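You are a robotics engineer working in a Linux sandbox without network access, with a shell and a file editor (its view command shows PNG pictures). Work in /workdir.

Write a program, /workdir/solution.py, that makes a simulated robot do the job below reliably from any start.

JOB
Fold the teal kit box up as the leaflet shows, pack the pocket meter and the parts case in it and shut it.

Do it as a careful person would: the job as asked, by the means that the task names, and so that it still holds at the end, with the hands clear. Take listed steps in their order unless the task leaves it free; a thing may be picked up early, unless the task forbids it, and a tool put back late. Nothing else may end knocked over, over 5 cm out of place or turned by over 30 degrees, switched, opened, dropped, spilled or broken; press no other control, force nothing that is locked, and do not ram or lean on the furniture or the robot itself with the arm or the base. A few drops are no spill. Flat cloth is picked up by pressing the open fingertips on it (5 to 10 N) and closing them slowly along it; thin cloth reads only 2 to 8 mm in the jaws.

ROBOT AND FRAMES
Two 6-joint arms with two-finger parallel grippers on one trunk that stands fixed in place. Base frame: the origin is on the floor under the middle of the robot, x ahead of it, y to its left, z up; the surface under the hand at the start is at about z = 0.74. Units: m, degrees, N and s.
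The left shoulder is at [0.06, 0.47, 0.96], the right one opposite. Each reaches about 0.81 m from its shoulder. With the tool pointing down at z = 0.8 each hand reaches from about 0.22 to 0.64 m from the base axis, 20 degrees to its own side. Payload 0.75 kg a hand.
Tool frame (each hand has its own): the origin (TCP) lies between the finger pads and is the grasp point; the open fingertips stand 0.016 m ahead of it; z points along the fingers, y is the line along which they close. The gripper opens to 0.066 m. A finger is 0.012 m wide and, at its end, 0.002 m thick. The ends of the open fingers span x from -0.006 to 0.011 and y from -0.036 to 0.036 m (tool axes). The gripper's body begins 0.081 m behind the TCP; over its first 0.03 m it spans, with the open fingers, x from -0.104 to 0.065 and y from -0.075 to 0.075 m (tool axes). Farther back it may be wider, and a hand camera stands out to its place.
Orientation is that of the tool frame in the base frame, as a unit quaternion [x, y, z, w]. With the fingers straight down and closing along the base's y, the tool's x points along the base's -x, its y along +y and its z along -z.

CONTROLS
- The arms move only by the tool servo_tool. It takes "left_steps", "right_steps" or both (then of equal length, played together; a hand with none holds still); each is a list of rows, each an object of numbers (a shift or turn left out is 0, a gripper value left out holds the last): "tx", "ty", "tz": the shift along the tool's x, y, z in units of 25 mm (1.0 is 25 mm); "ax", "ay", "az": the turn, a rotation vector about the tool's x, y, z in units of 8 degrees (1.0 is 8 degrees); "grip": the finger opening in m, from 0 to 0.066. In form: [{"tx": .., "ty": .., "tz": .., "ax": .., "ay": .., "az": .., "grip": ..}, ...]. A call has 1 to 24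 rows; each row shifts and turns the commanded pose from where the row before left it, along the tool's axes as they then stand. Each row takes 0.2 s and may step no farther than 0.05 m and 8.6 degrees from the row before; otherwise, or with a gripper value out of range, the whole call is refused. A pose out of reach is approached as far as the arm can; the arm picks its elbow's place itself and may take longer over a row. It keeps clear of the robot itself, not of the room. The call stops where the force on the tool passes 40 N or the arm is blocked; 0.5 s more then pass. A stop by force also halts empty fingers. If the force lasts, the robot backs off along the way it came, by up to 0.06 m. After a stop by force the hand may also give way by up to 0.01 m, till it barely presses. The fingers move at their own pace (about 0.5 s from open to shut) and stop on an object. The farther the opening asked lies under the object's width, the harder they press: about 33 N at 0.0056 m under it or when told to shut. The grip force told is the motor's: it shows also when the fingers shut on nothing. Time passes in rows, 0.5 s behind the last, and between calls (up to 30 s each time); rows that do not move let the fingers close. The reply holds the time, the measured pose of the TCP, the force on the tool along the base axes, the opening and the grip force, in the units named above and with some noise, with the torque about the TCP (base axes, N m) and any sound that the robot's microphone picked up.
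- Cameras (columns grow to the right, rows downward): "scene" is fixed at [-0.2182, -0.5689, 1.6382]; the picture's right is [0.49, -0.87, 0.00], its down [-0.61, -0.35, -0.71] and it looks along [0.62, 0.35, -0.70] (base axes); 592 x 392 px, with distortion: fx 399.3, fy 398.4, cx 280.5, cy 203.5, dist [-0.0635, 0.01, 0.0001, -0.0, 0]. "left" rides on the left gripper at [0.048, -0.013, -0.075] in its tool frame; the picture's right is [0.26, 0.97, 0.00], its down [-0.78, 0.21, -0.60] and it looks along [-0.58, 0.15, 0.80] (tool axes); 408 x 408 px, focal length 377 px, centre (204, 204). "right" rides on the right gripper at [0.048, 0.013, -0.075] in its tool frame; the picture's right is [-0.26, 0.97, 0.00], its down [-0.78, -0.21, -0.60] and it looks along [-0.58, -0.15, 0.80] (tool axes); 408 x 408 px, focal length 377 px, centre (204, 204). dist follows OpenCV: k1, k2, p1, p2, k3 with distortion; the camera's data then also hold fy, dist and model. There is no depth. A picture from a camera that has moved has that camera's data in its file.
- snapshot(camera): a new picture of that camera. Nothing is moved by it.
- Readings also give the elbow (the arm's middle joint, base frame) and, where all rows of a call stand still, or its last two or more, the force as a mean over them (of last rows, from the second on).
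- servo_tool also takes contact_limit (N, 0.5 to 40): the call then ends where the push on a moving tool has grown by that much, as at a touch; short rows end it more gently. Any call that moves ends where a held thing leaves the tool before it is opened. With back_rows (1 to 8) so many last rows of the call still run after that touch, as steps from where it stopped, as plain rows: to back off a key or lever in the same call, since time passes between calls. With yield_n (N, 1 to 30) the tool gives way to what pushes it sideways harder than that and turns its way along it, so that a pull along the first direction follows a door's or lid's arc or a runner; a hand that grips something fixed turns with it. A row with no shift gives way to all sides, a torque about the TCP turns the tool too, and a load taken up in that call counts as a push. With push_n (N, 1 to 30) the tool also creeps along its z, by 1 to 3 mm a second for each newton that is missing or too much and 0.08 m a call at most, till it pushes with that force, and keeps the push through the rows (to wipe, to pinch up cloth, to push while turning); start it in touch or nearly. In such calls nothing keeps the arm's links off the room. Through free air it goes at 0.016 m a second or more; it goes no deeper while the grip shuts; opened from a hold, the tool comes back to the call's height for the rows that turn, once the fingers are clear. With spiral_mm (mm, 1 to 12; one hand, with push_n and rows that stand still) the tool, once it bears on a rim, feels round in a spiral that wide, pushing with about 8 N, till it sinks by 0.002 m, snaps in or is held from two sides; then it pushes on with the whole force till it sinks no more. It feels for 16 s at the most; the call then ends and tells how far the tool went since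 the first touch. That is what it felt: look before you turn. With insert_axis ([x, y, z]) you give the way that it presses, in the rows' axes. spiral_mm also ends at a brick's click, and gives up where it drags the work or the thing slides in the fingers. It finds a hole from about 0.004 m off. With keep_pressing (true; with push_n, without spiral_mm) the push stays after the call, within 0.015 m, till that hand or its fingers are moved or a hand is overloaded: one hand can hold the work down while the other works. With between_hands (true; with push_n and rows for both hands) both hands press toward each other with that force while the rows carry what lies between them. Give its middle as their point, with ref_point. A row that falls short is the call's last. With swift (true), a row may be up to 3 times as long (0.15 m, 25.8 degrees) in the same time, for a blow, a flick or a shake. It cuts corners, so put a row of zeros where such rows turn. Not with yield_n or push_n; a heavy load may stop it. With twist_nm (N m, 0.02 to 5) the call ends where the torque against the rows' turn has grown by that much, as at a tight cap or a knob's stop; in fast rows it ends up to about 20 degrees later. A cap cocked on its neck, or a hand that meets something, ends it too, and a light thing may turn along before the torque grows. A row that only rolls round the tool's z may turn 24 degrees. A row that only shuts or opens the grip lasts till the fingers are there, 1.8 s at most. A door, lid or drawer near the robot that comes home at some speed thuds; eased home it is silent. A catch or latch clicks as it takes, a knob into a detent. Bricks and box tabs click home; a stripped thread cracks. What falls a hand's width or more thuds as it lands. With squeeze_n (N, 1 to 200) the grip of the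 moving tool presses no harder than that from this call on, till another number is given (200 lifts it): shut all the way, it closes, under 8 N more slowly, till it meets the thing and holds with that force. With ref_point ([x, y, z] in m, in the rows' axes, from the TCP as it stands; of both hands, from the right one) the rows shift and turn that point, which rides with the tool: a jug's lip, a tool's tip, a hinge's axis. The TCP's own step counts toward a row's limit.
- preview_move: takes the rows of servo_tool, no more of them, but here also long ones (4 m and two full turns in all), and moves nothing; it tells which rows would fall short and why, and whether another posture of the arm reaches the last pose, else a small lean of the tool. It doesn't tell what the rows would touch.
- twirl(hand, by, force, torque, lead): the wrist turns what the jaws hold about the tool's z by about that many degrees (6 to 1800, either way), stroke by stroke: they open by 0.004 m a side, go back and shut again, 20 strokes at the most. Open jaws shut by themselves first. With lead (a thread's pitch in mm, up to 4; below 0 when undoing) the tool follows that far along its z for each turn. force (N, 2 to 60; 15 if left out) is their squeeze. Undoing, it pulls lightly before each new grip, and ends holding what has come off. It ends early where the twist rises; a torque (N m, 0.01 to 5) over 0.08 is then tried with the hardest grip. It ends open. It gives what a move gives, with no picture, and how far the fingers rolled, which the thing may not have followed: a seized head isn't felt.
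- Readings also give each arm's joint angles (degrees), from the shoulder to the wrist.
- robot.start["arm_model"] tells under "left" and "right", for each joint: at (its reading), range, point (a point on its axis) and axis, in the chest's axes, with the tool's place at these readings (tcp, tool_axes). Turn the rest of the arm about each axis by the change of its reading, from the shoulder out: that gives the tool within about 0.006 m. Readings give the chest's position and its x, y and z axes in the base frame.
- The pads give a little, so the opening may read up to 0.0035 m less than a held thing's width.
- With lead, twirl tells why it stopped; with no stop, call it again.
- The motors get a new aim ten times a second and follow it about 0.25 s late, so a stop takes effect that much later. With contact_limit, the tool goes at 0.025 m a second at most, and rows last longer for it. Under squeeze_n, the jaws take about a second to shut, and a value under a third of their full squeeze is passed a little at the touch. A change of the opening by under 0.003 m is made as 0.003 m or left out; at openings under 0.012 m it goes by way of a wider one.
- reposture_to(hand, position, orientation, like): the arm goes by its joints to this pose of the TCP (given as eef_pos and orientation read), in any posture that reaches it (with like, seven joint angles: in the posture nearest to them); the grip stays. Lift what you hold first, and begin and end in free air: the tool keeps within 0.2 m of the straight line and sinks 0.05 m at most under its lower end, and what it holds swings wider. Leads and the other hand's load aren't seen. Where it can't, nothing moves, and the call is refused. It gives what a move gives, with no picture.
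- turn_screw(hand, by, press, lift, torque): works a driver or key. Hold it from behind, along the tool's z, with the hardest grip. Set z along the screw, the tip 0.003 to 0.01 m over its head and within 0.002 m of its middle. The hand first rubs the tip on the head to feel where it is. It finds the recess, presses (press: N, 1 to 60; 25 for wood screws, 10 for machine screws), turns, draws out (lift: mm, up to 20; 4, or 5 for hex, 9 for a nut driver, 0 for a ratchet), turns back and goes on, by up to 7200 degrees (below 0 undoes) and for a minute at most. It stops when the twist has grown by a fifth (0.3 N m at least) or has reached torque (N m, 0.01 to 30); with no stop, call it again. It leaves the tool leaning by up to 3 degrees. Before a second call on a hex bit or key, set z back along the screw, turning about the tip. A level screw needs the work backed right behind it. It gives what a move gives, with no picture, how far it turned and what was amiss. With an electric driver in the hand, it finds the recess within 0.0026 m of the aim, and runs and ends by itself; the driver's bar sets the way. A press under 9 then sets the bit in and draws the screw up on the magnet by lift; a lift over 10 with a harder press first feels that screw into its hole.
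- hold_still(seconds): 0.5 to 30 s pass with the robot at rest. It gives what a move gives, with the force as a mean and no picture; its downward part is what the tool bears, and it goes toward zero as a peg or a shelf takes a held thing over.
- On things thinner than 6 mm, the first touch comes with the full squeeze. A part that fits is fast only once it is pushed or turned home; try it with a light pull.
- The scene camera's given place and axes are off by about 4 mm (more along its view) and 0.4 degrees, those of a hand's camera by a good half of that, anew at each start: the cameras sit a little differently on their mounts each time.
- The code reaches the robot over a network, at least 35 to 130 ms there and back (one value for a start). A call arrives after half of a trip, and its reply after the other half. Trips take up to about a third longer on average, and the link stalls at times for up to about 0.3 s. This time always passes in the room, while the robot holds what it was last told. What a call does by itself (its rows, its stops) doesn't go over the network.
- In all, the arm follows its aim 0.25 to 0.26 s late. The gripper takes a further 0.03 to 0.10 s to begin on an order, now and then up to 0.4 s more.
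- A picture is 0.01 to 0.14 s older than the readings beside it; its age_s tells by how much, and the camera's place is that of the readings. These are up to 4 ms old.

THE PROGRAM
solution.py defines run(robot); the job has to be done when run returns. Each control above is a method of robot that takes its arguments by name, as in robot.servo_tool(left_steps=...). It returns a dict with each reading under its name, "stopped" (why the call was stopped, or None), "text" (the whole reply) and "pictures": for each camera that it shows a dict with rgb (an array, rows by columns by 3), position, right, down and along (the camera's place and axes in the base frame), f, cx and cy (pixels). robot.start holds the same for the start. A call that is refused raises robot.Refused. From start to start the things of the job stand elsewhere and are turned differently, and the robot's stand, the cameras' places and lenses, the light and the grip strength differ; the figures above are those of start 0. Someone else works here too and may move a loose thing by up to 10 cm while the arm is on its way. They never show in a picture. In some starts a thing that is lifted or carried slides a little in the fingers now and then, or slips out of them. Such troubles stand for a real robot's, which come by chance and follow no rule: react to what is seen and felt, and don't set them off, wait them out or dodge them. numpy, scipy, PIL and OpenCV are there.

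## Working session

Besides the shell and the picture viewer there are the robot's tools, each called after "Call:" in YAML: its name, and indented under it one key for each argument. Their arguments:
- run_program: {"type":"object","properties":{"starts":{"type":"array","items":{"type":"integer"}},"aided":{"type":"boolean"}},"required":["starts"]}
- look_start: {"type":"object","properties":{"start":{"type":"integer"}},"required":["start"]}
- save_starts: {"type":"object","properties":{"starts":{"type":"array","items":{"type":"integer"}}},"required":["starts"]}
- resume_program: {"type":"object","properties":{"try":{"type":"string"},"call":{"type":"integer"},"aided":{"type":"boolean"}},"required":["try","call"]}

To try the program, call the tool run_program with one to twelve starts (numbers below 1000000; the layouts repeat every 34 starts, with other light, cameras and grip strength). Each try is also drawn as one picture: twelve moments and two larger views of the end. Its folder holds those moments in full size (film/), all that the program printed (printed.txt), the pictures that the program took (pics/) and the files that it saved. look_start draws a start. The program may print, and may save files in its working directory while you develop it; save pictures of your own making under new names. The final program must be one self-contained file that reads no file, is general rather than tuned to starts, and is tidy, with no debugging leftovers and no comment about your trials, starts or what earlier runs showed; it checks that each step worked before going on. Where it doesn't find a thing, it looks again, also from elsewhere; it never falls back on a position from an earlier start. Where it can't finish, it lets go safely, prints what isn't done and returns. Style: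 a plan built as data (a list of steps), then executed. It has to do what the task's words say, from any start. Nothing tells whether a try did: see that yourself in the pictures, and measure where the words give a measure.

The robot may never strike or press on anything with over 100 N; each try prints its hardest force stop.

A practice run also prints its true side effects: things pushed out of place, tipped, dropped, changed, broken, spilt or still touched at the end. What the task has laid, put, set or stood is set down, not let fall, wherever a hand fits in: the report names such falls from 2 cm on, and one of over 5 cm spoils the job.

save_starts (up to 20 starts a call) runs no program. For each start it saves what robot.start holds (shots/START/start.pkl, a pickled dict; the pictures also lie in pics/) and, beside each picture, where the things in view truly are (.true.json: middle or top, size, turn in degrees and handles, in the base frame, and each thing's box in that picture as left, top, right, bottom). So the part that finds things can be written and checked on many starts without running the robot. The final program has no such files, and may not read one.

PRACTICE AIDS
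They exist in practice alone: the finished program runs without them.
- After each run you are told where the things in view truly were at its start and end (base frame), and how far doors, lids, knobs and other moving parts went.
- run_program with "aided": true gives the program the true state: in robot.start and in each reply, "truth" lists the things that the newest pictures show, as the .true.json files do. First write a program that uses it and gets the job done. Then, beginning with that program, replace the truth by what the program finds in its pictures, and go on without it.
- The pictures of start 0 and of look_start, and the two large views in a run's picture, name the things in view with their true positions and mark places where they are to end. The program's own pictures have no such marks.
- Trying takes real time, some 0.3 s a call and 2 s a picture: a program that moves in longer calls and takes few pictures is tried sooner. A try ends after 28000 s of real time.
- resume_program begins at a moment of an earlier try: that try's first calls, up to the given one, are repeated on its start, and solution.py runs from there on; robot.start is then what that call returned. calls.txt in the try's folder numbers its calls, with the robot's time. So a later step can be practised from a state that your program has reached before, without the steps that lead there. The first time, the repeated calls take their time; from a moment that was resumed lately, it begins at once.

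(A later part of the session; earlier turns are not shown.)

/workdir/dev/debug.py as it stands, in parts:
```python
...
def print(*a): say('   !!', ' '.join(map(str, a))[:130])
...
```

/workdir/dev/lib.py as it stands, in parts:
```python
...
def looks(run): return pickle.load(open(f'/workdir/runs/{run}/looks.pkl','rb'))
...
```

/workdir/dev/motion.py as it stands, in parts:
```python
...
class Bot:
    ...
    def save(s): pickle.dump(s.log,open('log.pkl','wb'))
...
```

```bash
cd /workdir; awk '/^26 /{f=1} f' runs/068_start50/verb.txt | grep -v "home/fly\|view/fly" | sed -e 's/q \[[^]]*\]//' -e 's/|.*//' | cut -c1-150 | head -30; grep -n "found pocket" runs/068_start50/out.txt; sed -n '400,413p' runs/068_start36/calls.txt; python3 - <<'P'
import pickle,numpy as np
from PIL import Image
L=pickle.load(open('/workdir/runs/068_start50/looks.pkl','rb'))
S=[l for l in L if l['kind']=='snap' and l['step']=='pack the pocket meter']
for l in S[:12]: print(l['n'],l['hand'],l['truth']['pocket meter']['centre'],l['truth']['pocket meter'].get('tilt'),l['truth']['pocket meter']['yaw'])
W=Image.new('RGB',(408*4,408*2))
for i,l in enumerate(S[:8]): W.paste(Image.fromarray(l['data']['rgb']).resize((408,408)),((i%4)*408,(i//4)*408))
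W.save('/workdir/view/a.png')
P
```

```text
26 #330 953s pack the pocket meter
#332 960s release/rise l tip [4.1 19.7 80.6] err [1.4 1.1 -1.5] F [-1 1 -7] w66.0  
   look #334 0.92 pose [367 22] 0.1 err [1.4 -0.2] 0.1 fw=86/89 wt=92/89 iw=90 bw=8? lid=11 fl=79/81 fs=91 fwg=89/88 ffe=90 fbe=90? ns=90 nwg=90 nfe=9
   found pocket meter #336 [490 415] 14 err [2.9 0.3] -0 z 0.748 tilt 0
   act #336
#337 969s carry/fly l tip [123.0 392.2 77.4] err [-0.4 -0.9 1.9] F [3 -2 5] w66.0  
#339 971s carry/move l tip [124.0 392.8 33.8] err [0.6 -0.4 0.3] F [3 -1 6] w66.0  
#341 973s carry/move l tip [122.3 393.5 4.6] err [-1.1 0.4 -0.9] F [0 -0 5] w66.0  
#342 974s pack/carry l tip [122.7 393.4 4.3] err [-0.7 0.3 -1.2] F [7 -1 1] w50.4  
#343 976s carry/move l tip [120.3 394.1 77.6] err [-3.1 1.0 -2.9] F [-2 -0 -10] w50.4  
#344 980s carry/fly l tip [0.3 29.8 78.3] err [0.3 1.8 -2.2] F [-12 17 -1] w50.4  
#345 982s carry/move l tip [2.9 26.5 17.8] err [2.9 -1.5 2.3] F [0 -3 6] w50.4  
#346 984s carry/move l tip [1.7 27.5 8.3] err [1.7 -0.5 0.3] F [-3 4 4] w50.4  
#347 985s pack/carry l tip [1.5 27.7 8.2] err [1.5 -0.3 -0.3] F [5 -5 -2] w58.5  
#348 987s carry/rise l tip [1.2 28.9 102.1] err [1.2 0.9 -1.4] F [-1 1 -8] w58.5  
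   look #350 0.84 pose [367 23] 0.1 err [1.6 -0.3] 0.1 fw=87/89 wt=92/89 iw=90 bw=8? lid=11 fl=79/81 fs=91/90 fwg=90/88 ffe=90 fbe=90? ns=90 nwg=90 nf
   !! pack the pocket meter: the pocket meter is nowhere to be seen
   look #389 0.88 pose [366 21] 0.2 err [1.5 -1.6] 0.2 fw=87/89 wt=92/89 iw=90? bw=8 lid=11 fl=79/81 fs=91/90 fwg=90/88 ffe=90? fbe=90 ns=91/89 nwg=90
   !! pack the pocket meter: the pocket meter is nowhere to be seen
   look #428 0.89 pose [366 21] 0.3 err [1.1 -1.8] 0.3 fw=88/89 wt=92/89 iw=90? bw=8 lid=11 fl=79/81 fs=91/90 fwg=90/88 ffe=90? fbe=90 ns=91/89 nwg=90
   !! pack the pocket meter: the pocket meter is nowhere to be seen
   look #467 0.87 pose [366 21] 0.2 err [1.3 -1.9] 0.2 fw=88/89 wt=92/89 iw=90? bw=8 lid=11 fl=79/81 fs=91 fwg=90/88 ffe=90? fbe=90 ns=91/89 nwg=90 nf
   !! pack the pocket meter: the pocket meter is nowhere to be seen
   look #506 0.88 pose [367 21] 0.2 err [1.6 -2.1] 0.2 fw=87/89 wt=92/89 iw=90? bw=8 lid=11 fl=79/81 fs=91 fwg=90/88 ffe=90? fbe=90 ns=91/89 nwg=90 nf
   !! pack the pocket meter: the pocket meter is nowhere to be seen
   look #545 0.90 pose [367 22] 0.2 err [1.7 -1.5] 0.2 fw=88/89 wt=92/89 iw=90? bw=7 lid=11 fl=79/81 fs=91 fwg=90/88 ffe=90? fbe=90 ns=91/89 nwg=90 nf
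   !! pack the pocket meter: the pocket meter is nowhere to be seen
   look #584 0.89 pose [367 21] 0.2 err [1.7 -1.6] 0.2 fw=88/89 wt=92/89 iw=90? bw=7 lid=11 fl=79/81 fs=91/90 fwg=90/88 ffe=90? fbe=89 ns=91/89 nwg=90
   !! pack the pocket meter: the pocket meter is nowhere to be seen
   look #623 0.87 pose [367 22] 0.2 err [1.6 -1.0] 0.2 fw=88/89 wt=92/89 iw=90? bw=7 lid=11 fl=79/81 fs=91/90 fwg=90/88 ffe=90? fbe=90 ns=91/89 nwg=90
9:   found pocket meter #47 [490 413] 14 err [2.7 -1.6] -0 z 0.748 tilt 0
19:   found pocket meter #84 [490 415] 14 err [2.8 -0.4] -0 z 0.748 tilt 0
98:   found pocket meter #336 [490 415] 14 err [2.9 0.3] -0 z 0.748 tilt 0
400 1101.5 s snapshot
401 1105.0 s servo_tool
402 1109.3 s servo_tool
403 1109.4 s snapshot
404 1111.4 s servo_tool
405 1113.0 s servo_tool
406 1115.0 s servo_tool
407 1115.8 s servo_tool
408 1116.6 s reposture_to
409 1121.3 s servo_tool
410 1123.8 s servo_tool
411 1129.2 s servo_tool
412 1133.6 s servo_tool
413 1136.0 s servo_tool
334 left [0.487, 0.415, 0.748] 0 -166.0
336 left [0.487, 0.415, 0.748] 0 -166.0
338 left [0.487, 0.415, 0.748] 0 -166.0
340 left [0.468, 0.469, 0.748] 0 -166.0
350 left [0.32, 0.051, 0.776] 32 -89.0
352 left [0.32, 0.051, 0.776] 32 -89.0
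354 left [0.32, 0.051, 0.776] 32 -89.0
355 None [0.32, 0.051, 0.776] 32 -89.0
357 left [0.32, 0.051, 0.776] 32 -89.0
359 left [0.32, 0.051, 0.776] 32 -89.0
361 left [0.32, 0.051, 0.776] 32 -89.0
363 left [0.32, 0.051, 0.776] 32 -89.0
```

View /workdir/view/a.png

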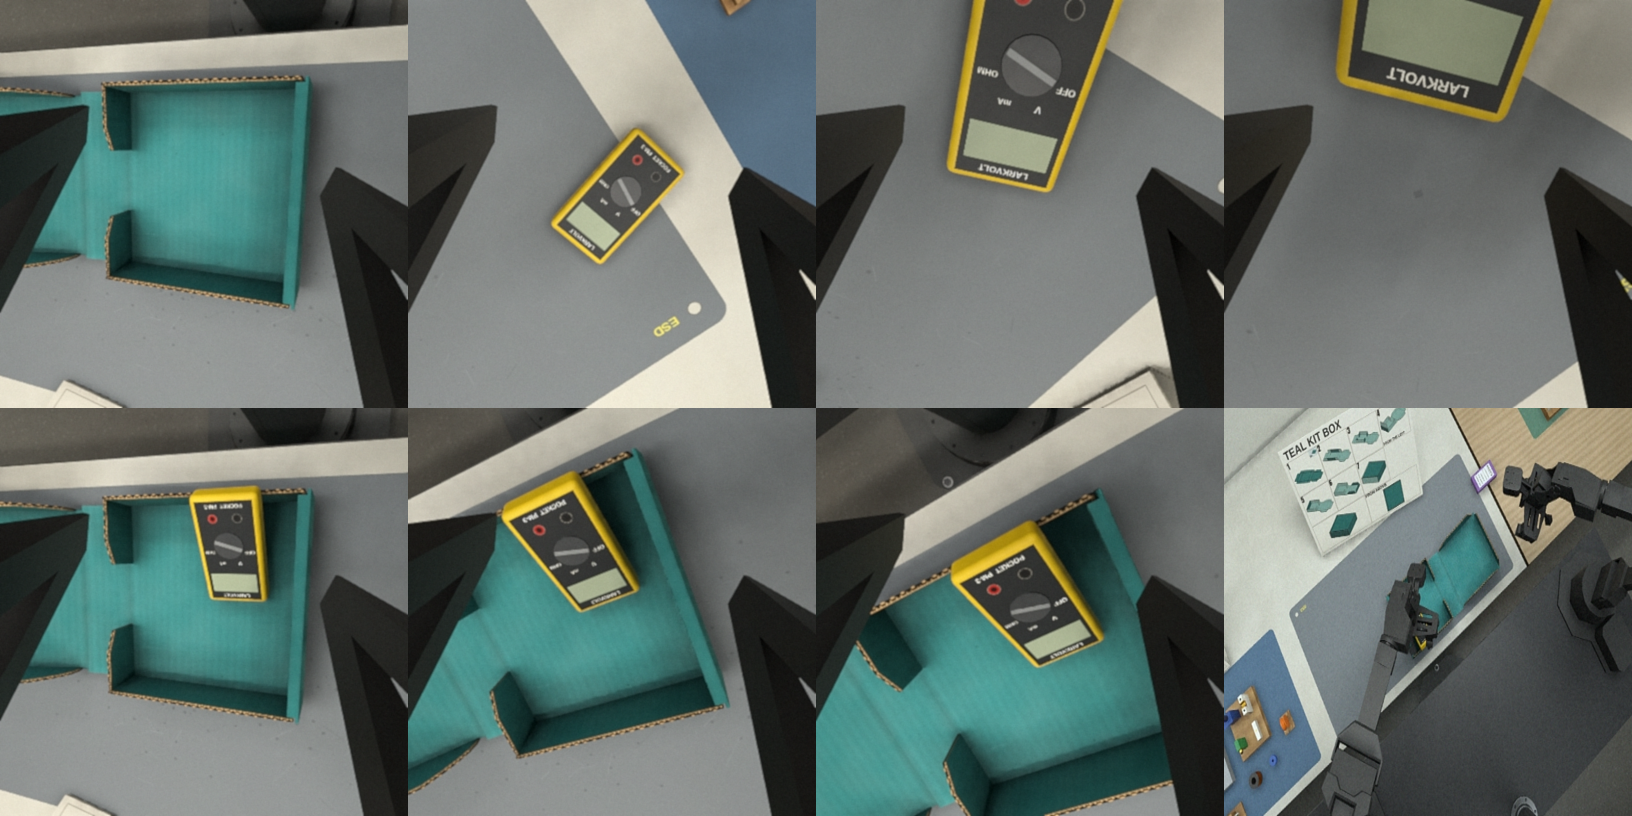

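```bash
cd /workdir; ls; wc -l src/*.py dev/*.py; cat mk; cat res; cat dev/hook.py
```

```text
dev
mk
mont
o
pics
res
runs
s
shots
solution.py
src
start0
v
view
    93 src/a_base.py
   172 src/b_card.py
    81 src/c_arm.py
   148 src/d_eyes.py
   196 src/e_find.py
   313 src/f_bot.py
   148 src/g_look.py
   359 src/h_fold.py
   106 src/i_pack.py
   160 src/j_plan.py
    22 dev/an1.py
    17 dev/an2.py
    16 dev/an3.py
    24 dev/an4.py
    13 dev/an5.py
    19 dev/an6.py
    13 dev/an7.py
    12 dev/an8.py
   107 dev/base0.py
    33 dev/calm.py
   121 dev/debug.py
     8 dev/ed.py
    25 dev/exp.py
    97 dev/fake.py
    24 dev/fing.py
    70 dev/fit0.py
    88 dev/fit1.py
    13 dev/hook.py
    23 dev/kp.py
    10 dev/kp2.py
    10 dev/kp3.py
    17 dev/lib.py
    21 dev/maps.py
   209 dev/motion.py
    11 dev/ortho.py
    54 dev/pnp.py
   192 dev/prim.py
   273 dev/prim_old.py
    19 dev/t_all.py
     9 dev/t_reg.py
    16 dev/t_scene.py
    10 dev/t_track.py
    19 dev/wls.py
  3391 total
#!/bin/bash
# mk [clean]: build solution.py, with the debug layer unless clean
cd /workdir; cat src/[a-j]_*.py > solution.py
[ "$1" = clean ] || cat dev/debug.py >> solution.py
python3 -c "import ast;ast.parse(open('solution.py').read())"; wc -l solution.py
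#!/usr/bin/env python3
# res RUN_startK CALL : prepare resuming at that call
import sys,pickle
d='/workdir/runs/'+sys.argv[1]
st=[s for s in map(pickle.loads,pickle.load(open(d+'/states.pkl','rb'))) if s['n']==int(sys.argv[2])][-1]
pickle.dump(st,open('/workdir/dev/resume%s.pkl'%d.split('start')[-1],'wb')); print(st['index'],st['what'],st['t'])
_r = Mover.run
def _split(self, hand, ways, share=0.0, **o):
    if share and traceback.extract_stack()[-2].name == 'shut_lid':
        for k in range(0, len(ways), 3):
            self.robot.snapshot(camera='scene') if k % 12 == 0 else 0
            _r(self, hand, ways[k:k + 3], share, **o)
    else: _r(self, hand, ways, share, **o)
Mover.run = _split
_sl = shut_lid
def shut_lid(bot):
    try: _sl(bot)
    finally: raise Done
PLAN[-1] = PLAN[-1]._replace(act=shut_lid)
```

```bash
cd /workdir; cat src/h_fold.py
```

```text
# ---------------------------------------------------------------- handling the card

Hold = namedtuple('Hold', 'hand spot heading tilt grip force')      # a hand that pins the card down
Grasp = namedtuple('Grasp', 'panel point along run_up', defaults=(0.06,))       # on the flat blank
OUTER, INNER = 1, -1
WALL, WALL_TOP, LID = 49.2, 6.7, 163.1                              # heights of the panels
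FLAP_GRASP = Grasp('flap', (0, -313.7), (0, 1))
BASE_HOLD = Hold('right', (0, -33, 3), -92, -40, 0, 17)             # with its slimmer side toward the left hand


class Section:
    """An upright plane across a crease of the base: millimetres outward from it and up from the table."""

    def __init__(self, card, crease, outward):
        self.origin, self.outward = card.at(*crease), card.axes @ (*outward, 0)

    def vector(self, v):
        return self.outward * v[0] + UP * v[1]

    def at(self, point):
        return self.origin + self.vector(point) / 1000

    def way(self, point, lean, opening, force=(0, 0), finger=OUTER):
        """A tool that leans to point inward, with its outer or its inner fingertip on a point."""
        across, half = self.vector(polar(-lean)), finger * opening / 2000
        return Way(self.at(point) - across * half, aim(self.vector(polar(-lean - 90)), across), opening / 1000,
                   self.vector(force), np.array([0, half, 0]))


def chain(*links):
    """The end of links (length, angle) that start at a crease."""
    return (0, HALF_CARD) + sum(length * polar(angle) for length, angle in links)


def pinned(bot, hold):
    """Whether the card is held as asked; any other hold is given up."""
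    for hand, arm in bot.arms.items():
        if arm.hold and (arm.hold != hold or np.linalg.norm(arm.tip - bot.card.at(*hold.spot)) > 0.02):
            bot.release(hand)
    return hold is None or bot.arms[hold.hand].hold == hold


def pin(bot, hold):
    """Have one hand pin the card down."""
    bot.home(OTHER[hold.hand])
    way = Way(bot.card.at(*hold.spot), tool(bot.card.yaw + hold.heading, hold.tilt), hold.grip)
    bot.press_on(hold.hand, bot.choose(hold.hand, either_way_round([way]), first=0.003)[0], hold.force)
    bot.arms[hold.hand].hold, bot.arms[hold.hand].pressing = hold, hold.force


def sweep(card, pose, step):
    """The card on its straight way to another x, y and yaw."""
    change = np.subtract(pose, card.state[:3])
    count = int((np.hypot(*change[:2]) + abs(change[2]) * 0.004) / step) + 2
    return [card.placed(card.state[:3] + change * t) for t in np.linspace(0, 1, count)]


def drag(bot, pose):
    """Slide the blank over the mat under the fingertips of both hands."""
    cards, paths, force = sweep(bot.card, pose, 0.006), {}, 6
    front = (110, 165, 60) if bot.card[ear_name(FAR, FRONT)] < 45 else (110, 165) if bot.card['front wall'] < 20 else (35,)
    back = (-200, -260, -165) if bot.card['back wall'] + bot.card['lid'] < 12 else (-35,)
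    pinned(bot, None)
    bot.home('right')
    for hand, spots in (('left', front), ('right', back)):
        options = [[Way(card.at(x, y, 3), tool(card.yaw - heading * SIDE[hand], tilt), OPEN) for card in cards]
                   for y in spots for x in (0, 42, -42) if x == 0 or abs(y) > 150 or bot.card[side_name(np.sign(x))] < 20
                   for heading, tilt in ((60, 15), (90, 15), (40, 25), (75, 30))]
        ways = bot.choose(hand, options, thin=len(cards) // 3, first=0.0003)
        bot.press_on(hand, ways[0], force)
        onward = unit(ways[-1].tip - ways[0].tip + 1e-9)
        ways.append(shifted(ways[-1], onward * 0.005))          # the fingers slip a little
        paths[hand] = [shifted(on_corner(way), UP * -0.001, force=(0.4 * onward - UP) * force) for way in ways]
    bot.play({hand: ways[1:] for hand, ways in paths.items()})
    bot.card = cards[-1]
    for hand in HANDS:
        bot.rise(hand, 0.08)


def prise(bot, hand, section, length, push, angle):
    """Catch a flat panel's cut edge with one fingertip and lever it up, so that it no longer lies flat."""
    def way(point, force=(0, 0)):
        return section.way(point, 9, 50, force)

    lever = [way(chain((length, a), (HALF_CARD, a - 90)) - (0, 3), polar(a + 90) * min(1, a / 14) * 130 / length - polar(a) * push)
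             for a in np.linspace(0, angle, 15)]
    bot.approach(hand, [way((length + 7, 5))] + lever, UP * 0.035)
    bot.run(hand, [way((length + 7, z), (0, -2)) for z in (2, 0, -2, -3)], 0.6)
    floor = (bot.arms[hand].tip - way((length + 7, 0)).tip)[2] * 1000
    bot.run(hand, [way((length + out, floor - 0.5), (-force, -1.5))
                   for out, force in ((7, 0), (5, 0.5), (3, 1), (1, 2), (-1, 3), (-2, 4), (-2, 5))], 0.6)
    caught = bot.arms[hand].tip - way((length, 0)).tip
    bot.run(hand, [shifted(w, caught) for w in lever], 0.6)
    top = length * polar(angle)
    bot.run(hand, through([way(top + (6, 0)), way((length + 10, top[1]))], 0.03), 0.6)


def prise_side(bot, side):
    prise(bot, 'left', Section(bot.card, (side * 86.5, 50), (side, 0)), 48.9, 5.5, 40)


def prise_front(bot):
    prise(bot, 'left', Section(bot.card, (0, 86.5), (0, 1)), 102.6, 3.5, 45)


def prise_lid(bot):
    prise(bot, 'right', Section(bot.card, (0, -86.5), (0, -1)), 252.6, 2.5, 45)


def overbend(card, name, usual):
    """How far to bend a crease so that it springs back to upright: farther if it has fallen short before."""
    return usual + (np.clip(88 - card[name], 0, 10) if card[name] > 65 else 0)


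def raise_side(bot, side):
    """Sweep a side wall well past upright with one finger and keep it there until the crease has set."""
    name, section = side_name(side), Section(bot.card, (side * 86.5, 50), (side, 0))
    start, top = max(15, bot.card[name] - 5), overbend(bot.card, name, 140 - 2 * side)

    def way(angle, share=1.0, out=0):
        edge = chain((48.9, angle), (HALF_CARD, angle - 90))
        point = edge + 12 * polar(-97) if angle < 83 else edge - 11 * polar(angle)
        force = np.interp(angle, [10, 30, 125, 150], [2, 3, 3, 10]) * polar(90 + max(angle, 80 + angle / 9))
        return section.way((point[0] + out, max(point[1], 3)), 7, np.interp(angle, [50, 120, 150], [50, 22, 4]), force * share)

    forth = [way(angle) for angle in np.linspace(start, top, int((top - start) / 6) + 2)]
    bot.approach('left', [way(start - 12, 0, 8)] + forth, UP * 0.05)
    bot.run('left', forth, 0.45)
    bot.wait(30)
    bot.run('left', [way(*key) for key in zip(np.linspace(top - 12, 74, 7), (0.6, 0.3, 0, 0, 0, 0, 0))], 0.45)
    bot.card = bot.card.bent({name: 87})
    bot.rise('left', 0.05)


def pinching(card, grasp, force=0.0):
    """The way of shut fingers that have a panel between them and push it the way that it folds."""
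    panel = [NAMES.index(grasp.panel)]
    normal = card.turns[panel[0], :, 2]
    return Way(card.points(panel, [grasp.point])[0], aim(card.vectors(panel, [grasp.along])[0], -normal), 0.0, normal * force)


def folding(card, grasp, stations, force=0.0):
    """Ways that carry a pinched panel through stations (angles of creases), and the card at their end."""
    ways = []
    for angles in stations:
        end = card.bent(angles)
        distance = np.linalg.norm(pinching(end, grasp).tip - pinching(card, grasp).tip)
        count = int(max(abs(end.state - card.state).max() / 7, distance / 0.018)) + 1
        ways += [pinching(Card(state), grasp, force) for state in np.linspace(card.state, end.state, count + 1)[1:]]
        card = end
    return ways, card


def bend(bot, hand, grasp, stations, dwell, back, force=0.0, entry=None):
    """Pinch a panel, fold it through stations, wait for the crease to set, ease back and let go."""
    start = pinching(bot.card, grasp)
    forth, card = folding(bot.card, grasp, stations, force)
    ease, card = folding(card, grasp, [back])
    if entry:
        bot.approach(hand, entry + forth, UP * 0.04)
        bot.run(hand, through(entry, 0.008))
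    else:
        bot.approach(hand, [start._replace(grip=0.05)] + forth, start.axes[:, 2] * -grasp.run_up)
    bot.run(hand, [start] * 4)
    if not 0.0005 < bot.arms[hand].width < 0.006:
        raise Trouble(f'the fingers have missed the {grasp.panel}')
    bot.run(hand, forth)
    bot.wait(dwell)
    away = [shifted(ease[-1], ease[-1].axes[:, 2] * -d / 1000, grip=0.03) for d in (0, 0, 0, 10, 25, 40, 55)]
    bot.card = card
    bot.run(hand, ease + away)


def fold_ear(bot, hand, side, end):
    name, wall, seen = ear_name(side, end), side_name(side), bot.card[side_name(side)]
    grasp = Grasp(name, (side * 110, end * 121.3), (-side, 0))
    bot.card = bot.card.bent({wall: max(seen, 89 + side)})          # the pinch draws the wall upright
    bend(bot, hand, grasp, [{name: overbend(bot.card, name, 152)}], 10, {name: 95}, 1.5)
    bot.card = bot.card.bent({wall: seen})


def sagging(card):
    """Whether the lid is too low for the gripper to get at its wings and its flap."""
    return card['flap'] < 40 and edge_height(card, 'lid', -299) < 65


def fold_wing(bot, side):
    name = wing_name(side)
    grasp = Grasp(name, (side * 112, -261.7), polar(90 + side * 20), 0.045)
    if sagging(bot.card):
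        return raise_lid(bot)
    bend(bot, 'right', grasp, [{name: overbend(bot.card, name, 152)}], 15, {name: 95})


def fold_flap(bot):
    if sagging(bot.card):
        return raise_lid(bot)
    stations = [{'back wall': 5, 'lid': 0, 'flap': 106}, {'flap': overbend(bot.card, 'flap', 138)}]
    bend(bot, 'right', FLAP_GRASP, stations, 10, {'back wall': 30, 'flap': 85})
    bot.card = bot.card.bent({'back wall': 8, 'lid': 12, 'flap': 82})


def edge_height(card, name, y):
    return (card.points([NAMES.index(name)], [(0, y)])[0, 2] - TABLE) * 1000 - HALF_CARD


def raise_lid(bot):
    """Break in the lid's creases, so that it stands off the table; a low lid is scooped up with one finger."""
    entry, height = None, edge_height(bot.card, 'flap', -339)
    if height < 60:
        section, low = Section(bot.card, (0, -86.5), (0, -1)), np.clip(height / 4.4 - 2, 0, 1.4)
        entry = [section.way(chain((reach, angle)) + (0, 0.5), lean, 40) for reach, angle, lean in (
            (266, low, 45), (240, low, 45), (240, 3, 48), (238, 7, 52), (235, 12, 57), (231, 17, 62), (227, 22, 65))]
        bot.card = bot.card.bent({'back wall': 22, 'lid': 0, 'flap': 0})
    bend(bot, 'right', FLAP_GRASP, [{'back wall': 91, 'lid': 0, 'flap': 0}], 10, {'back wall': 53}, entry=entry)
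    bot.card = bot.card.bent({'back wall': 28, 'lid': 15})


def front_roll(card):
    return min(card['wall top'] + card['inner wall'], 2 * card['front wall'])


def rolling_ways(section, card):
    """The inner finger lifts the front by its inner wall and rolls that over, while the outer one backs the wall."""
    def way(point, lean, opening, force=(0, 0)):
        return section.way(point, lean, opening, force, INNER)

    def behind(wall, roll):
        reach = np.interp(roll, [20, 90, 95, 140], [32, 28, 28, 40]) + (90 - wall) / 20
        return chain((WALL, wall), (WALL_TOP, wall + roll / 2), (reach, wall + roll), (2.5, wall + roll - 90))

    ways, rolled = [], min(90, card['wall top'] + card['inner wall'])
    if card['front wall'] < 25:
        z = np.clip(edge_height(card, 'inner wall', 189) - 7, 2.5, 8)
        ways += [way(point, 45, 0) for point in ((118.5, z + 0.5), (111.5, z), (104.5, z), (97.5, z), (93.5, z + 2.5))]
    for wall in np.arange(10 if ways else min(70, card['front wall'] // 5 * 5 - 15), 91, 5):
        point = behind(wall, max(wall / 4.5, rolled))
        ways.append(way(point, 45, np.clip((point[1] - 20 + rolled / 3) * 0.9, 0, 49), polar(wall + 90) * 2))
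    for roll in np.arange(25, 141, 5):
        point, force = behind(90, roll), polar(180 + roll)
        across = (HALF_CARD, np.interp(roll, [95, 140], [22, 24])) - point
        if roll > 90:
            ways.append(way(point, np.degrees(np.arctan2(-across[1], across[0])), np.linalg.norm(across) - 2, force * 4 - (4, 0)))
        elif roll > rolled:
            ways.append(way(point, 45, 49, force * 4.5))
    return ways + [astride(section, span, z, span, 1.5, 2)
                   for span, z in ((41, 22), (41, 17), (39, 13), (36, 10), (33, 8), (30, 6), (27, 4), (25, 2.5))]


def astride(section, span, z, opening, down=0.0, inward=0.0):
    """The way of upright fingers on both sides of the front, the outer one at its wall if they are span apart."""
    return section.way((HALF_CARD - span / 2, z), 0, 0, (-inward, -down))._replace(grip=opening / 1000)


def roll_front(bot):
    """Stand the front wall up, roll the inner wall down over the ears and close the two walls together."""
    section = Section(bot.card, (0, 86.5), (0, 1))
    ways = rolling_ways(section, bot.card)
    bot.approach('left', ways, UP * 0.04 + section.outward * 0.01)
    bot.clicks = bot.presses = 0
    bot.run('left', ways[1:], 0.4)
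    bot.card = bot.card.bent({'front wall': 90, 'wall top': 80, 'inner wall': 98})
    seat_front(bot, section, 25)


def seat_front(bot, section, span):
    """From astride the front, pinch it together at its foot and stroke the tabs down into their slots."""
    for _ in range(3):
        bot.run('left', [astride(section, span, 2, span, 2)] * 2
                + [astride(section, max(10, width + 3), 3, max(0, width), 1) for width in np.arange(span - 4, -16, -4)], 0.4)
        span = bot.arms['left'].width * 1000 + 8
        if span < 20.5:
            try:
                bot.run('left', [astride(section, 10, 3, 0, 1)] * 4, squeeze_n=3)
                bot.run('left', [astride(section, 10, z, 20) for z in (3, 3, 3, 6, 9, 12)])
                bot.run('left', [astride(section, 10, 12 - 1.5 * k, 0, 2 * k) for k in [0] * 8 + [1, 2, 3, 4, 4]], squeeze_n=5)
            finally:
                bot.run('left', [bot.arms['left'].way._replace(grip=0.02)] * 3, squeeze_n=200)
        if bot.clicks >= 2:
            break
    opening = 30 if span < 20.5 else 66
    bot.run('left', [astride(section, opening - 16, 6, opening)] * 4)
    bot.rise('left', 0.08)


def lock_front(bot):
    """Press on the wall top, so that the tabs click into their slots; after a press in vain they are seated anew."""
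    def way(z, force=0):
        return Way(bot.card.at(0, 81, z), aim(-UP, bot.card.x), 0.05, -UP * force)

    if front_roll(bot.card) < 150:
        pin(bot, BASE_HOLD)
        return roll_front(bot)
    bot.home('right')
    if bot.presses:
        section = Section(bot.card, (0, 86.5), (0, 1))
        bot.approach('left', [astride(section, 19, 8, 44)], UP * 0.07)
        seat_front(bot, section, 20)
    bot.approach('left', [way(57)], UP * 0.03)
    bot.run('left', [way(53 - force / 6, force) for force in (4, 4, 8, 8, 12, 12, 16, 16, 20, 20)])
    bot.card = bot.card.bent({'front wall': 90, 'wall top': 90, 'inner wall': 90})
    bot.presses += 1
    bot.rise('left')


def clamp_front(bot):
    """Hold the top of the front between leaning fingers, of which the inner one is a ramp for the flap."""
    clamp = Section(bot.card, (0, 86.5), (0, 1)).way((-11.5, 46), 28, 14.5, finger=INNER)
    bot.home('right')
    bot.approach('left', [clamp._replace(grip=0.036)], UP * 0.05)
    bot.run('left', [clamp._replace(grip=grip / 1000) for grip in (30, 24, 18, 13, 13, 13)])
    bot.arms['left'].hold, bot.arms['left'].pressing = 'clamp', 3


def unclamp_front(bot):
    clamp, bot.arms['left'].hold = bot.arms['left'].way, None
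    bot.run('left', [shifted(clamp, (bot.card.y * out - clamp.axes[:, 2] * back) / 1000, grip=0.017)
                     for back, out in ((0, 0), (0, 0), (5, 0), (10, 0), (16, 1), (28, 6), (45, 14), (60, 24))])


def shut_lid(bot):
    """Lift the lid from behind and press it home, while the left fingers hold the front and guide the flap in."""
    bot.look(View('left', (0, 45, 30), -70, 25, 0.28))
    card, section = bot.card, Section(bot.card, (0, -86.5), (0, -1))

    def way(wall, lid, reach, force, off=2):
        slope = wall + lid
        point = chain((WALL, wall), (reach, slope), (off + 5 * abs(polar(slope - 45)[0]), slope - 90))
        return Way(section.at(point), tool(card.yaw + 85, 45), 0.0, section.vector(polar(slope + 90)) * force)

    def stroke(*keys):
        return [way(*key) for start, end in zip(keys, keys[1:]) for key in np.linspace(start, end, 7)[1:]]

    # Keys: back wall, lid, where the fingers are on the lid, their force.
    # A lid that has been bent before is pushed low down, or its wings would run into the back ears.
    lid, slope = card['lid'], card['back wall'] + card['lid']
    if lid < 32:
        keys = np.array([(36, 22, 152, 1), (58, 33, 150, 1), (75, 30, 100, 1.5), (90, 25, 50, 3), (90, 43, 56, 3.5), (90, 55, 98, 2.5)])
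    else:
        keys = np.array([(80 - lid, lid, 110, 1), (103 - lid, lid, 40, 2), (70, lid + 2, 8, 4), (90, lid + 4, 8, 7),
                         (90, lid + 6, 35, 4), (90, lid + 13, 95, 2.5)])
    first = (card['back wall'], lid, np.interp(slope, keys[:, :2].sum(1), keys[:, 2]), 0)
    tucked = (90, 82, 105, 4)
    lift = stroke(first, *keys[(keys[:, :2].sum(1) > slope + 8) & (keys[:, 1] < 66)], (90, 70, 102, 3), tucked)
    under = way(*first, 35)
    outside = shifted(under, section.outward * 0.04)
    clamp_front(bot)
    bot.approach('right', [outside] + lift, section.outward * 0.02 + UP * 0.1)
    bot.run('right', through([outside, under, way(*first, 12)], 0.012) + lift, 0.3)
    bot.card = card.bent({'back wall': 50, 'lid': 44})
    if abs(bot.arms['right'].tip[2] - lift[-1].tip[2]) > 0.0075:
        raise Trouble('the flap has not gone in behind the front')
    unclamp_front(bot)
    bot.run('right', stroke(tucked, (90, 90, 112, 6)))
    bot.wait(30)
    bot.card = card.bent({'back wall': 90, 'lid': 90, 'flap': 90, wing_name(FAR): 90, wing_name(NEAR): 90})
    bot.rise('right', 0.1)
```

```bash
cd /workdir; cat src/a_base.py src/b_card.py src/c_arm.py
```

```text
"""Fold the teal kit box, pack the pocket meter and the parts case in it and shut it.

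The hand cameras are calibrated on the flat blank.  A hinged model of the card is fitted to their
pictures before and after every step, and each step of PLAN is repeated until its goal is seen.
Lengths are in metres in the base frame and in millimetres in the box frame; angles are in degrees.
"""
import re
from collections import namedtuple

import cv2
import numpy as np
from scipy.ndimage import map_coordinates
from scipy.spatial import cKDTree
from scipy.spatial.transform import Rotation

TABLE = 0.74
UP = np.array([0.0, 0.0, 1.0])
HANDS = ('left', 'right')
OTHER = {'left': 'right', 'right': 'left'}
SIDE = {'left': 1, 'right': -1}


class Trouble(Exception):
    """A step cannot go on as planned."""


# ---------------------------------------------------------------- geometry

def unit(v):
    v = np.asarray(v, float)
    return v / np.linalg.norm(v, axis=-1, keepdims=True)


def polar(angle):
    return np.array([np.cos(np.radians(angle)), np.sin(np.radians(angle))])


def rot_x(angle):
    c, s = polar(angle)
    return np.array([[1, 0, 0], [0, c, -s], [0, s, c]])


def rot_y(angle):
    c, s = polar(angle)
    return np.array([[c, 0, s], [0, 1, 0], [-s, 0, c]])


def rot_z(angle):
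    c, s = polar(angle)
    return np.array([[c, -s, 0], [s, c, 0], [0, 0, 1]])


def turn(vector):
    """Rotation matrix of a rotation vector."""
    return cv2.Rodrigues(np.radians(np.asarray(vector, float)))[0]


def turn_of(matrix):
    """Rotation vector of a rotation matrix."""
    return np.degrees(Rotation.from_matrix(matrix).as_rotvec())


def tool(heading, tilt):
    """Orientation of a tool that points down, tilted toward the heading, its jaws closing across it."""
    return rot_z(heading) @ rot_y(-tilt) @ np.diag([-1.0, 1.0, -1.0])


def aim(along, closing):
    """Orientation of a tool whose fingers point along one vector and close along another."""
    z = unit(along)
    y = unit(closing - z * np.dot(closing, z))
    return np.array([np.cross(y, z), y, z]).T


def solve(residuals, start, mean, sigma, scale, rounds=2):
    """Robust Gauss-Newton fit with a Gaussian prior; parameters whose sigma is 0 stay as they are."""
    x = np.array(start, float)
    free = np.flatnonzero(sigma)
    for _ in range(rounds):
        r = residuals(x)
        jacobian = np.zeros((len(r), len(free)))
        for column, i in enumerate(free):
            moved = x.copy()
            moved[i] += 1e-3 * sigma[i]
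            jacobian[:, column] = (residuals(moved) - r) / 1e-3
        offset, step = (x - mean)[free] / sigma[free], np.zeros(len(free))
        for _ in range(4):
            weighted = jacobian.T / (scale ** 2 + (r + jacobian @ step) ** 2) / 2
            step = -np.linalg.solve(weighted @ jacobian + np.eye(len(free)), weighted @ r + offset)
        x[free] += step * sigma[free]
    return x


# ---------------------------------------------------------------- the card
# Box frame: origin under the middle of the base, Y toward the front wall, X away from the robot.

Panel = namedtuple('Panel', 'parent crease outward outline')
HALF_CARD = 1.5
FAR, NEAR = 1, -1
FRONT, BACK = 1, -1


def side_name(side):
    return 'far side' if side == FAR else 'near side'


def ear_name(side, end):
    return ('far ' if side == FAR else 'near ') + ('front ear' if end == FRONT else 'back ear')


def wing_name(side):
    return 'far wing' if side == FAR else 'near wing'


def cut_panels():
    """The panels of the flat blank, each after the one that it hangs on."""
    def strip(parent, y0, half0, y1, half1):
        outline = [(-half0, y0), (half0, y0), (half1, y1), (-half1, y1)]
        return Panel(parent, (0, y0), (0, np.sign(y1 - y0)), np.array(outline, float))

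    panels = {'base': strip(None, -86.5, 86.5, 86.5, 86.5),
              'front wall': strip('base', 86.5, 88, 135.7, 88),
              'wall top': strip('front wall', 135.7, 84.5, 142.4, 84.5),
              'inner wall': strip('wall top', 142.4, 84, 189.1, 81),
              'back wall': strip('base', -86.5, 86.5, -135.6, 86.5),
              'lid': strip('back wall', -135.6, 82, -298.7, 82),
              'flap': strip('lid', -298.7, 77, -339.1, 65.3)}
    wall = np.array([(86.5, -83.3), (135.4, -83.3), (135.4, 83.3), (86.5, 83.3)])
    wing = np.array([(82, -141.5), (91, -143), (101, -150.7), (106, -157), (122.9, -187), (122.9, -275.7), (82, -292)])
    tab = np.array([(32, 189.1), (65, 189.1), (65, 192.2), (32, 192.2)])
    for side in (FAR, NEAR):
        panels[side_name(side)] = Panel('base', (side * 86.5, 0), (side, 0), wall * (side, 1))
        panels[wing_name(side)] = Panel('lid', (side * 82, 0), (side, 0), wing * (side, 1))
        panels[f'tab {side}'] = Panel('inner wall', (0, 189.1), (0, 1), tab * (side, 1))
        for end, tip in ((FRONT, 142.8), (BACK, 139.7)):
            ear = np.array([(89.5, 83.3), (133.7, 83.3), (133.7, tip - 18.8), (123.5, tip), (89.5, tip)])
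            panels[ear_name(side, end)] = Panel(side_name(side), (0, end * 83.3), (0, end), ear * (side, end))
    return panels


PANELS = cut_panels()
NAMES = list(PANELS)
SLOTS = [np.array([(30, 77.4), (66, 77.4), (66, 82), (30, 82)]) * (side, 1) for side in (FAR, NEAR)]


def sides_of(outline):
    """Starts, ends and outward normals of the sides of a convex outline."""
    ends = np.roll(outline, -1, axis=0)
    normals = unit(ends - outline)[:, ::-1] * (1, -1)
    return outline, ends, normals * np.sign(((outline - outline.mean(0)) * normals).sum(1))[:, None]


SIDES = [sides_of(panel.outline) for panel in PANELS.values()]


def depth_in(index, points):
    """How far flat points lie inside a panel; negative outside it."""
    starts, _, normals = SIDES[index]
    return ((starts * normals).sum(1) - points @ normals.T).min(1)


def on_blank(points):
    return np.max([depth_in(i, points) for i in range(len(NAMES))], axis=0) >= 0


def sample_edges(spacing=5):
    """Points along all panel outlines: their panel, place, outward normal and whether the card is cut there."""
    outlines = [(i, sides, 1) for i, sides in enumerate(SIDES)] + [(0, sides_of(slot), -1) for slot in SLOTS]
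    rows = []
    for index, sides, sign in outlines:
        for start, end, normal in zip(*sides):
            count = int(np.linalg.norm(end - start) / spacing)
            rows += [(index, *(start + (end - start) * (k + 0.5) / count), *(normal * sign), sign) for k in range(count)]
    rows = np.array(rows)
    points, normals = rows[:, 1:3], rows[:, 3:5]
    return rows[:, 0].astype(int), points, normals, ~on_blank(points + normals * 0.5) | (rows[:, 5] < 0)


def sample_faces(spacing=12):
    """Points well inside the panels: their panel and place."""
    grid = np.mgrid[-132:133:spacing, -336:190:spacing].reshape(2, -1).T.astype(float)
    inside = np.array([depth_in(i, grid) for i in range(len(NAMES))])
    keep = inside.max(0) > 4
    return inside.argmax(0)[keep], grid[keep]


EDGE_PANEL, EDGE_POINT, EDGE_NORMAL, EDGE_CUT = sample_edges()
FACE_PANEL, FACE_POINT = sample_faces()


class Card:
    """The blank's state: x, y and yaw of its base, then the angle of each panel's crease."""

    def __init__(self, state):
        self.state = np.array(state, float)
        self.centre, self.yaw = np.array([*self.state[:2], TABLE]), self.state[2]
        self.axes = rot_z(self.yaw)
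        self.x, self.y = self.axes[:, 0], self.axes[:, 1]
        turns, shifts = [self.axes], [self.at(0, 0, HALF_CARD)]
        for name in NAMES[1:]:
            parent, crease, outward, _ = PANELS[name]
            crease, k = np.array([*crease, 0]) / 1000, NAMES.index(parent)
            turns.append(turns[k] @ turn(np.array([outward[1], -outward[0], 0]) * self[name]))
            shifts.append(shifts[k] + (turns[k] - turns[-1]) @ crease)
        self.turns, self.shifts = np.array(turns), np.array(shifts)

    def __getitem__(self, name):
        return self.state[3 + NAMES.index(name)]

    def bent(self, angles):
        """The same card with some creases at other angles."""
        state = self.state.copy()
        for name, angle in angles.items():
            state[3 + NAMES.index(name)] = angle
        return Card(state)

    def placed(self, pose):
        """The same card at another x, y and yaw."""
        return Card(np.r_[pose, self.state[3:]])

    def at(self, x, y, z=0.0):
        """Base-frame place of a point of the box frame."""
        return self.centre + self.axes @ np.array([x, y, z]) / 1000

    def vectors(self, panels, flat):
        return np.einsum('nij,nj->ni', self.turns[panels, :, :2], flat)

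    def points(self, panels, flat, lift=0.0):
        """Base-frame places of points of the flat blank, lifted off their panel's middle plane."""
        return self.shifts[panels] + (self.vectors(panels, flat) + self.turns[panels, :, 2] * np.reshape(lift, (-1, 1))) / 1000

    def behind(self, eye, points, own):
        """How far beyond each point the ray from the eye first meets another panel (negative: before it)."""
        rays = points - eye
        first = np.full(len(points), np.inf)
        for i, (axes, shift) in enumerate(zip(self.turns, self.shifts)):
            origin, way = (eye - shift) @ axes, rays @ axes
            reach = -origin[2] / np.where(abs(way[:, 2]) < 1e-9, 1e-9, way[:, 2])
            hit = (reach > 0) & (own != i) & (depth_in(i, (origin[:2] + way[:, :2] * reach[:, None]) * 1000) > 0)
            first = np.where(hit, np.minimum(first, reach), first)
        return (first - 1) * np.linalg.norm(rays, axis=1)

    def facing(self, eye, panels, flat):
        """Cosine between each point's panel normal and its way to the eye."""
        return (unit(eye - self.points(panels, flat)) * self.turns[panels, :, 2]).sum(1)

    def visible_edges(self, eye):
        """Edge samples where the eye sees a teal face end, and that face's lift."""
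        facing = self.facing(eye, EDGE_PANEL, EDGE_POINT)
        lift = HALF_CARD * np.sign(facing)
        inner = self.points(EDGE_PANEL, EDGE_POINT - EDGE_NORMAL * 2, lift)
        outer = self.points(EDGE_PANEL, EDGE_POINT + EDGE_NORMAL * 2.5)
        ends_seen = EDGE_CUT & ((unit(eye - outer) * self.vectors(EDGE_PANEL, EDGE_NORMAL)).sum(1) > 0.35)
        beyond = self.behind(eye, outer, EDGE_PANEL)
        clear = (abs(facing) > 0.12) & (self.behind(eye, inner, EDGE_PANEL) > 0)
        seen = np.flatnonzero(clear & (np.isinf(beyond) | (ends_seen & (beyond > 0.008))))
        return seen, lift[seen]

    def visible_faces(self, eye):
        """Places of the face samples that the eye sees, and their panels."""
        points = self.points(FACE_PANEL, FACE_POINT, HALF_CARD * np.sign(self.facing(eye, FACE_PANEL, FACE_POINT)))
        seen = self.behind(eye, points, FACE_PANEL) > 0
        return points[seen], FACE_PANEL[seen]


# ---------------------------------------------------------------- the arms

TIP = np.array([0.003, 0.0, 0.016])         # middle of the fingers' ends in the tool frame
UPPER_ARM, FOREARM, WRIST, ELBOW_SET = 0.30594, 0.3, 0.2, 11.31
Chain = namedtuple('Chain', 'tcp axes joint_axes joint_points')


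def shoulder(hand):
    return np.array([0.06, 0.47 * SIDE[hand], 0.96])


def forward(hand, q):
    """Tool pose and joint axes at the six joint angles."""
    waist = rot_z(q[0])
    elbow = shoulder(hand) + waist @ rot_y(q[1]) @ np.array([0.06, 0, 0.3])
    forearm = waist @ rot_y(q[1] + q[2] - 90)
    wrist = elbow + forearm[:, 0] * FOREARM
    pitched = forearm @ rot_x(q[3]) @ rot_y(q[4])
    rolled = pitched @ rot_x(q[5])
    return Chain(wrist + WRIST * pitched[:, 0], rolled[:, ::-1] * (-1, 1, 1),
                 np.array([UP, waist[:, 1], waist[:, 1], forearm[:, 0], pitched[:, 1], pitched[:, 0]]),
                 np.array([shoulder(hand), shoulder(hand), elbow, wrist, wrist, wrist]))


def inverse(hand, tcp, axes):
    """Joint angles for a tool pose, or None out of reach."""
    wrist = tcp - WRIST * axes[:, 2] - shoulder(hand)
    cosine = (wrist @ wrist - UPPER_ARM ** 2 - FOREARM ** 2) / (2 * UPPER_ARM * FOREARM)
    if abs(cosine) > 1:
        return None
    bend = np.arccos(cosine)
    lean = np.arctan2(np.hypot(*wrist[:2]), wrist[2]) - np.arctan2(FOREARM * np.sin(bend), UPPER_ARM + FOREARM * cosine)
    waist, lean, bend = np.degrees([np.arctan2(wrist[1], wrist[0]), lean, bend])
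    forearm = rot_z(waist) @ rot_y(lean + bend - 90)
    z = forearm.T @ axes[:, 2]
    twist, pitch = np.degrees([np.arctan2(z[1], -z[2]), np.arccos(np.clip(z[0], -1, 1))])
    y = (forearm @ rot_x(twist) @ rot_y(pitch)).T @ axes[:, 1]
    return np.array([waist, lean - ELBOW_SET, bend + ELBOW_SET, twist, pitch, np.degrees(np.arctan2(y[2], y[1]))])


def gravity(hand, q):
    """Torque of the arm's own weight about each joint, in kg m."""
    tcp, axes, joint_axes, points = forward(hand, q)
    masses = [(0.54, points[2], 2), (1.0, (points[2] + points[3]) / 2, 3),
              (1.0, 0.6 * points[3] + 0.4 * tcp - 0.006 * axes[:, 0], 6)]
    torque = np.zeros(6)
    for mass, centre, joints in masses:
        torque[:joints] += mass * (np.cross(centre - points[:joints], -UP) * joint_axes[:joints]).sum(1)
    return torque


def hull(hand, q, width):
    """Spheres (x, y, z, radius) that cover the fingers, the gripper with its cameras and the forearm."""
    tcp, axes, _, points = forward(hand, q)
    balls = []
    for s in (-1, 1):
        balls += [(0.003, s * (width / 2 + 0.001), 0.012, 0.004), (0.003, s * (width / 2 + 0.002), 0.002, 0.007)]
        for z, half, thick in ((-0.012, 0.006, 0.005), (-0.028, 0.009, 0.007), (-0.045, 0.012, 0.009), (-0.06, 0.016, 0.011)):
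            balls += [(0.004 + k * half, s * (width / 2 + thick), z, thick + 0.002) for k in (-1, 1)]
    balls += [(x, y, -0.097, 0.02) for x in (-0.016, 0.016) for y in (-0.057, -0.028, 0, 0.028, 0.057)]
    balls += [(0.048, -0.013 * SIDE[hand], -0.08, 0.018), (-0.05, 0, -0.118, 0.02)]
    balls += [(-0.083, y, -0.108, 0.028) for y in (-0.008, 0.008)] + [(0, 0, z, 0.033) for z in (-0.13, -0.165, -0.2)]
    balls = np.array(balls)
    balls[:, :3] = tcp + balls[:, :3] @ axes.T
    return np.r_[balls, [[*(points[3] + (points[2] - points[3]) * t), 0.035] for t in (0.15, 0.3, 0.5, 0.7, 1)]]


def gap(balls, others):
    return (np.linalg.norm(balls[:, None, :3] - others[None, :, :3], axis=2) - balls[:, None, 3] - others[None, :, 3]).min()


def gap_to_stand(balls):
    """Distance from the plate that the arms stand on."""
    return (np.hypot(np.maximum(balls[:, 0] - 0.18, 0), np.maximum(balls[:, 2] - 0.835, 0)) - balls[:, 3]).min()


def read_joints(reply, hand):
    axes = Rotation.from_quat(reply[hand + '_orientation']).as_matrix()
    return inverse(hand, np.array(reply[hand + '_eef_pos']), axes)
```

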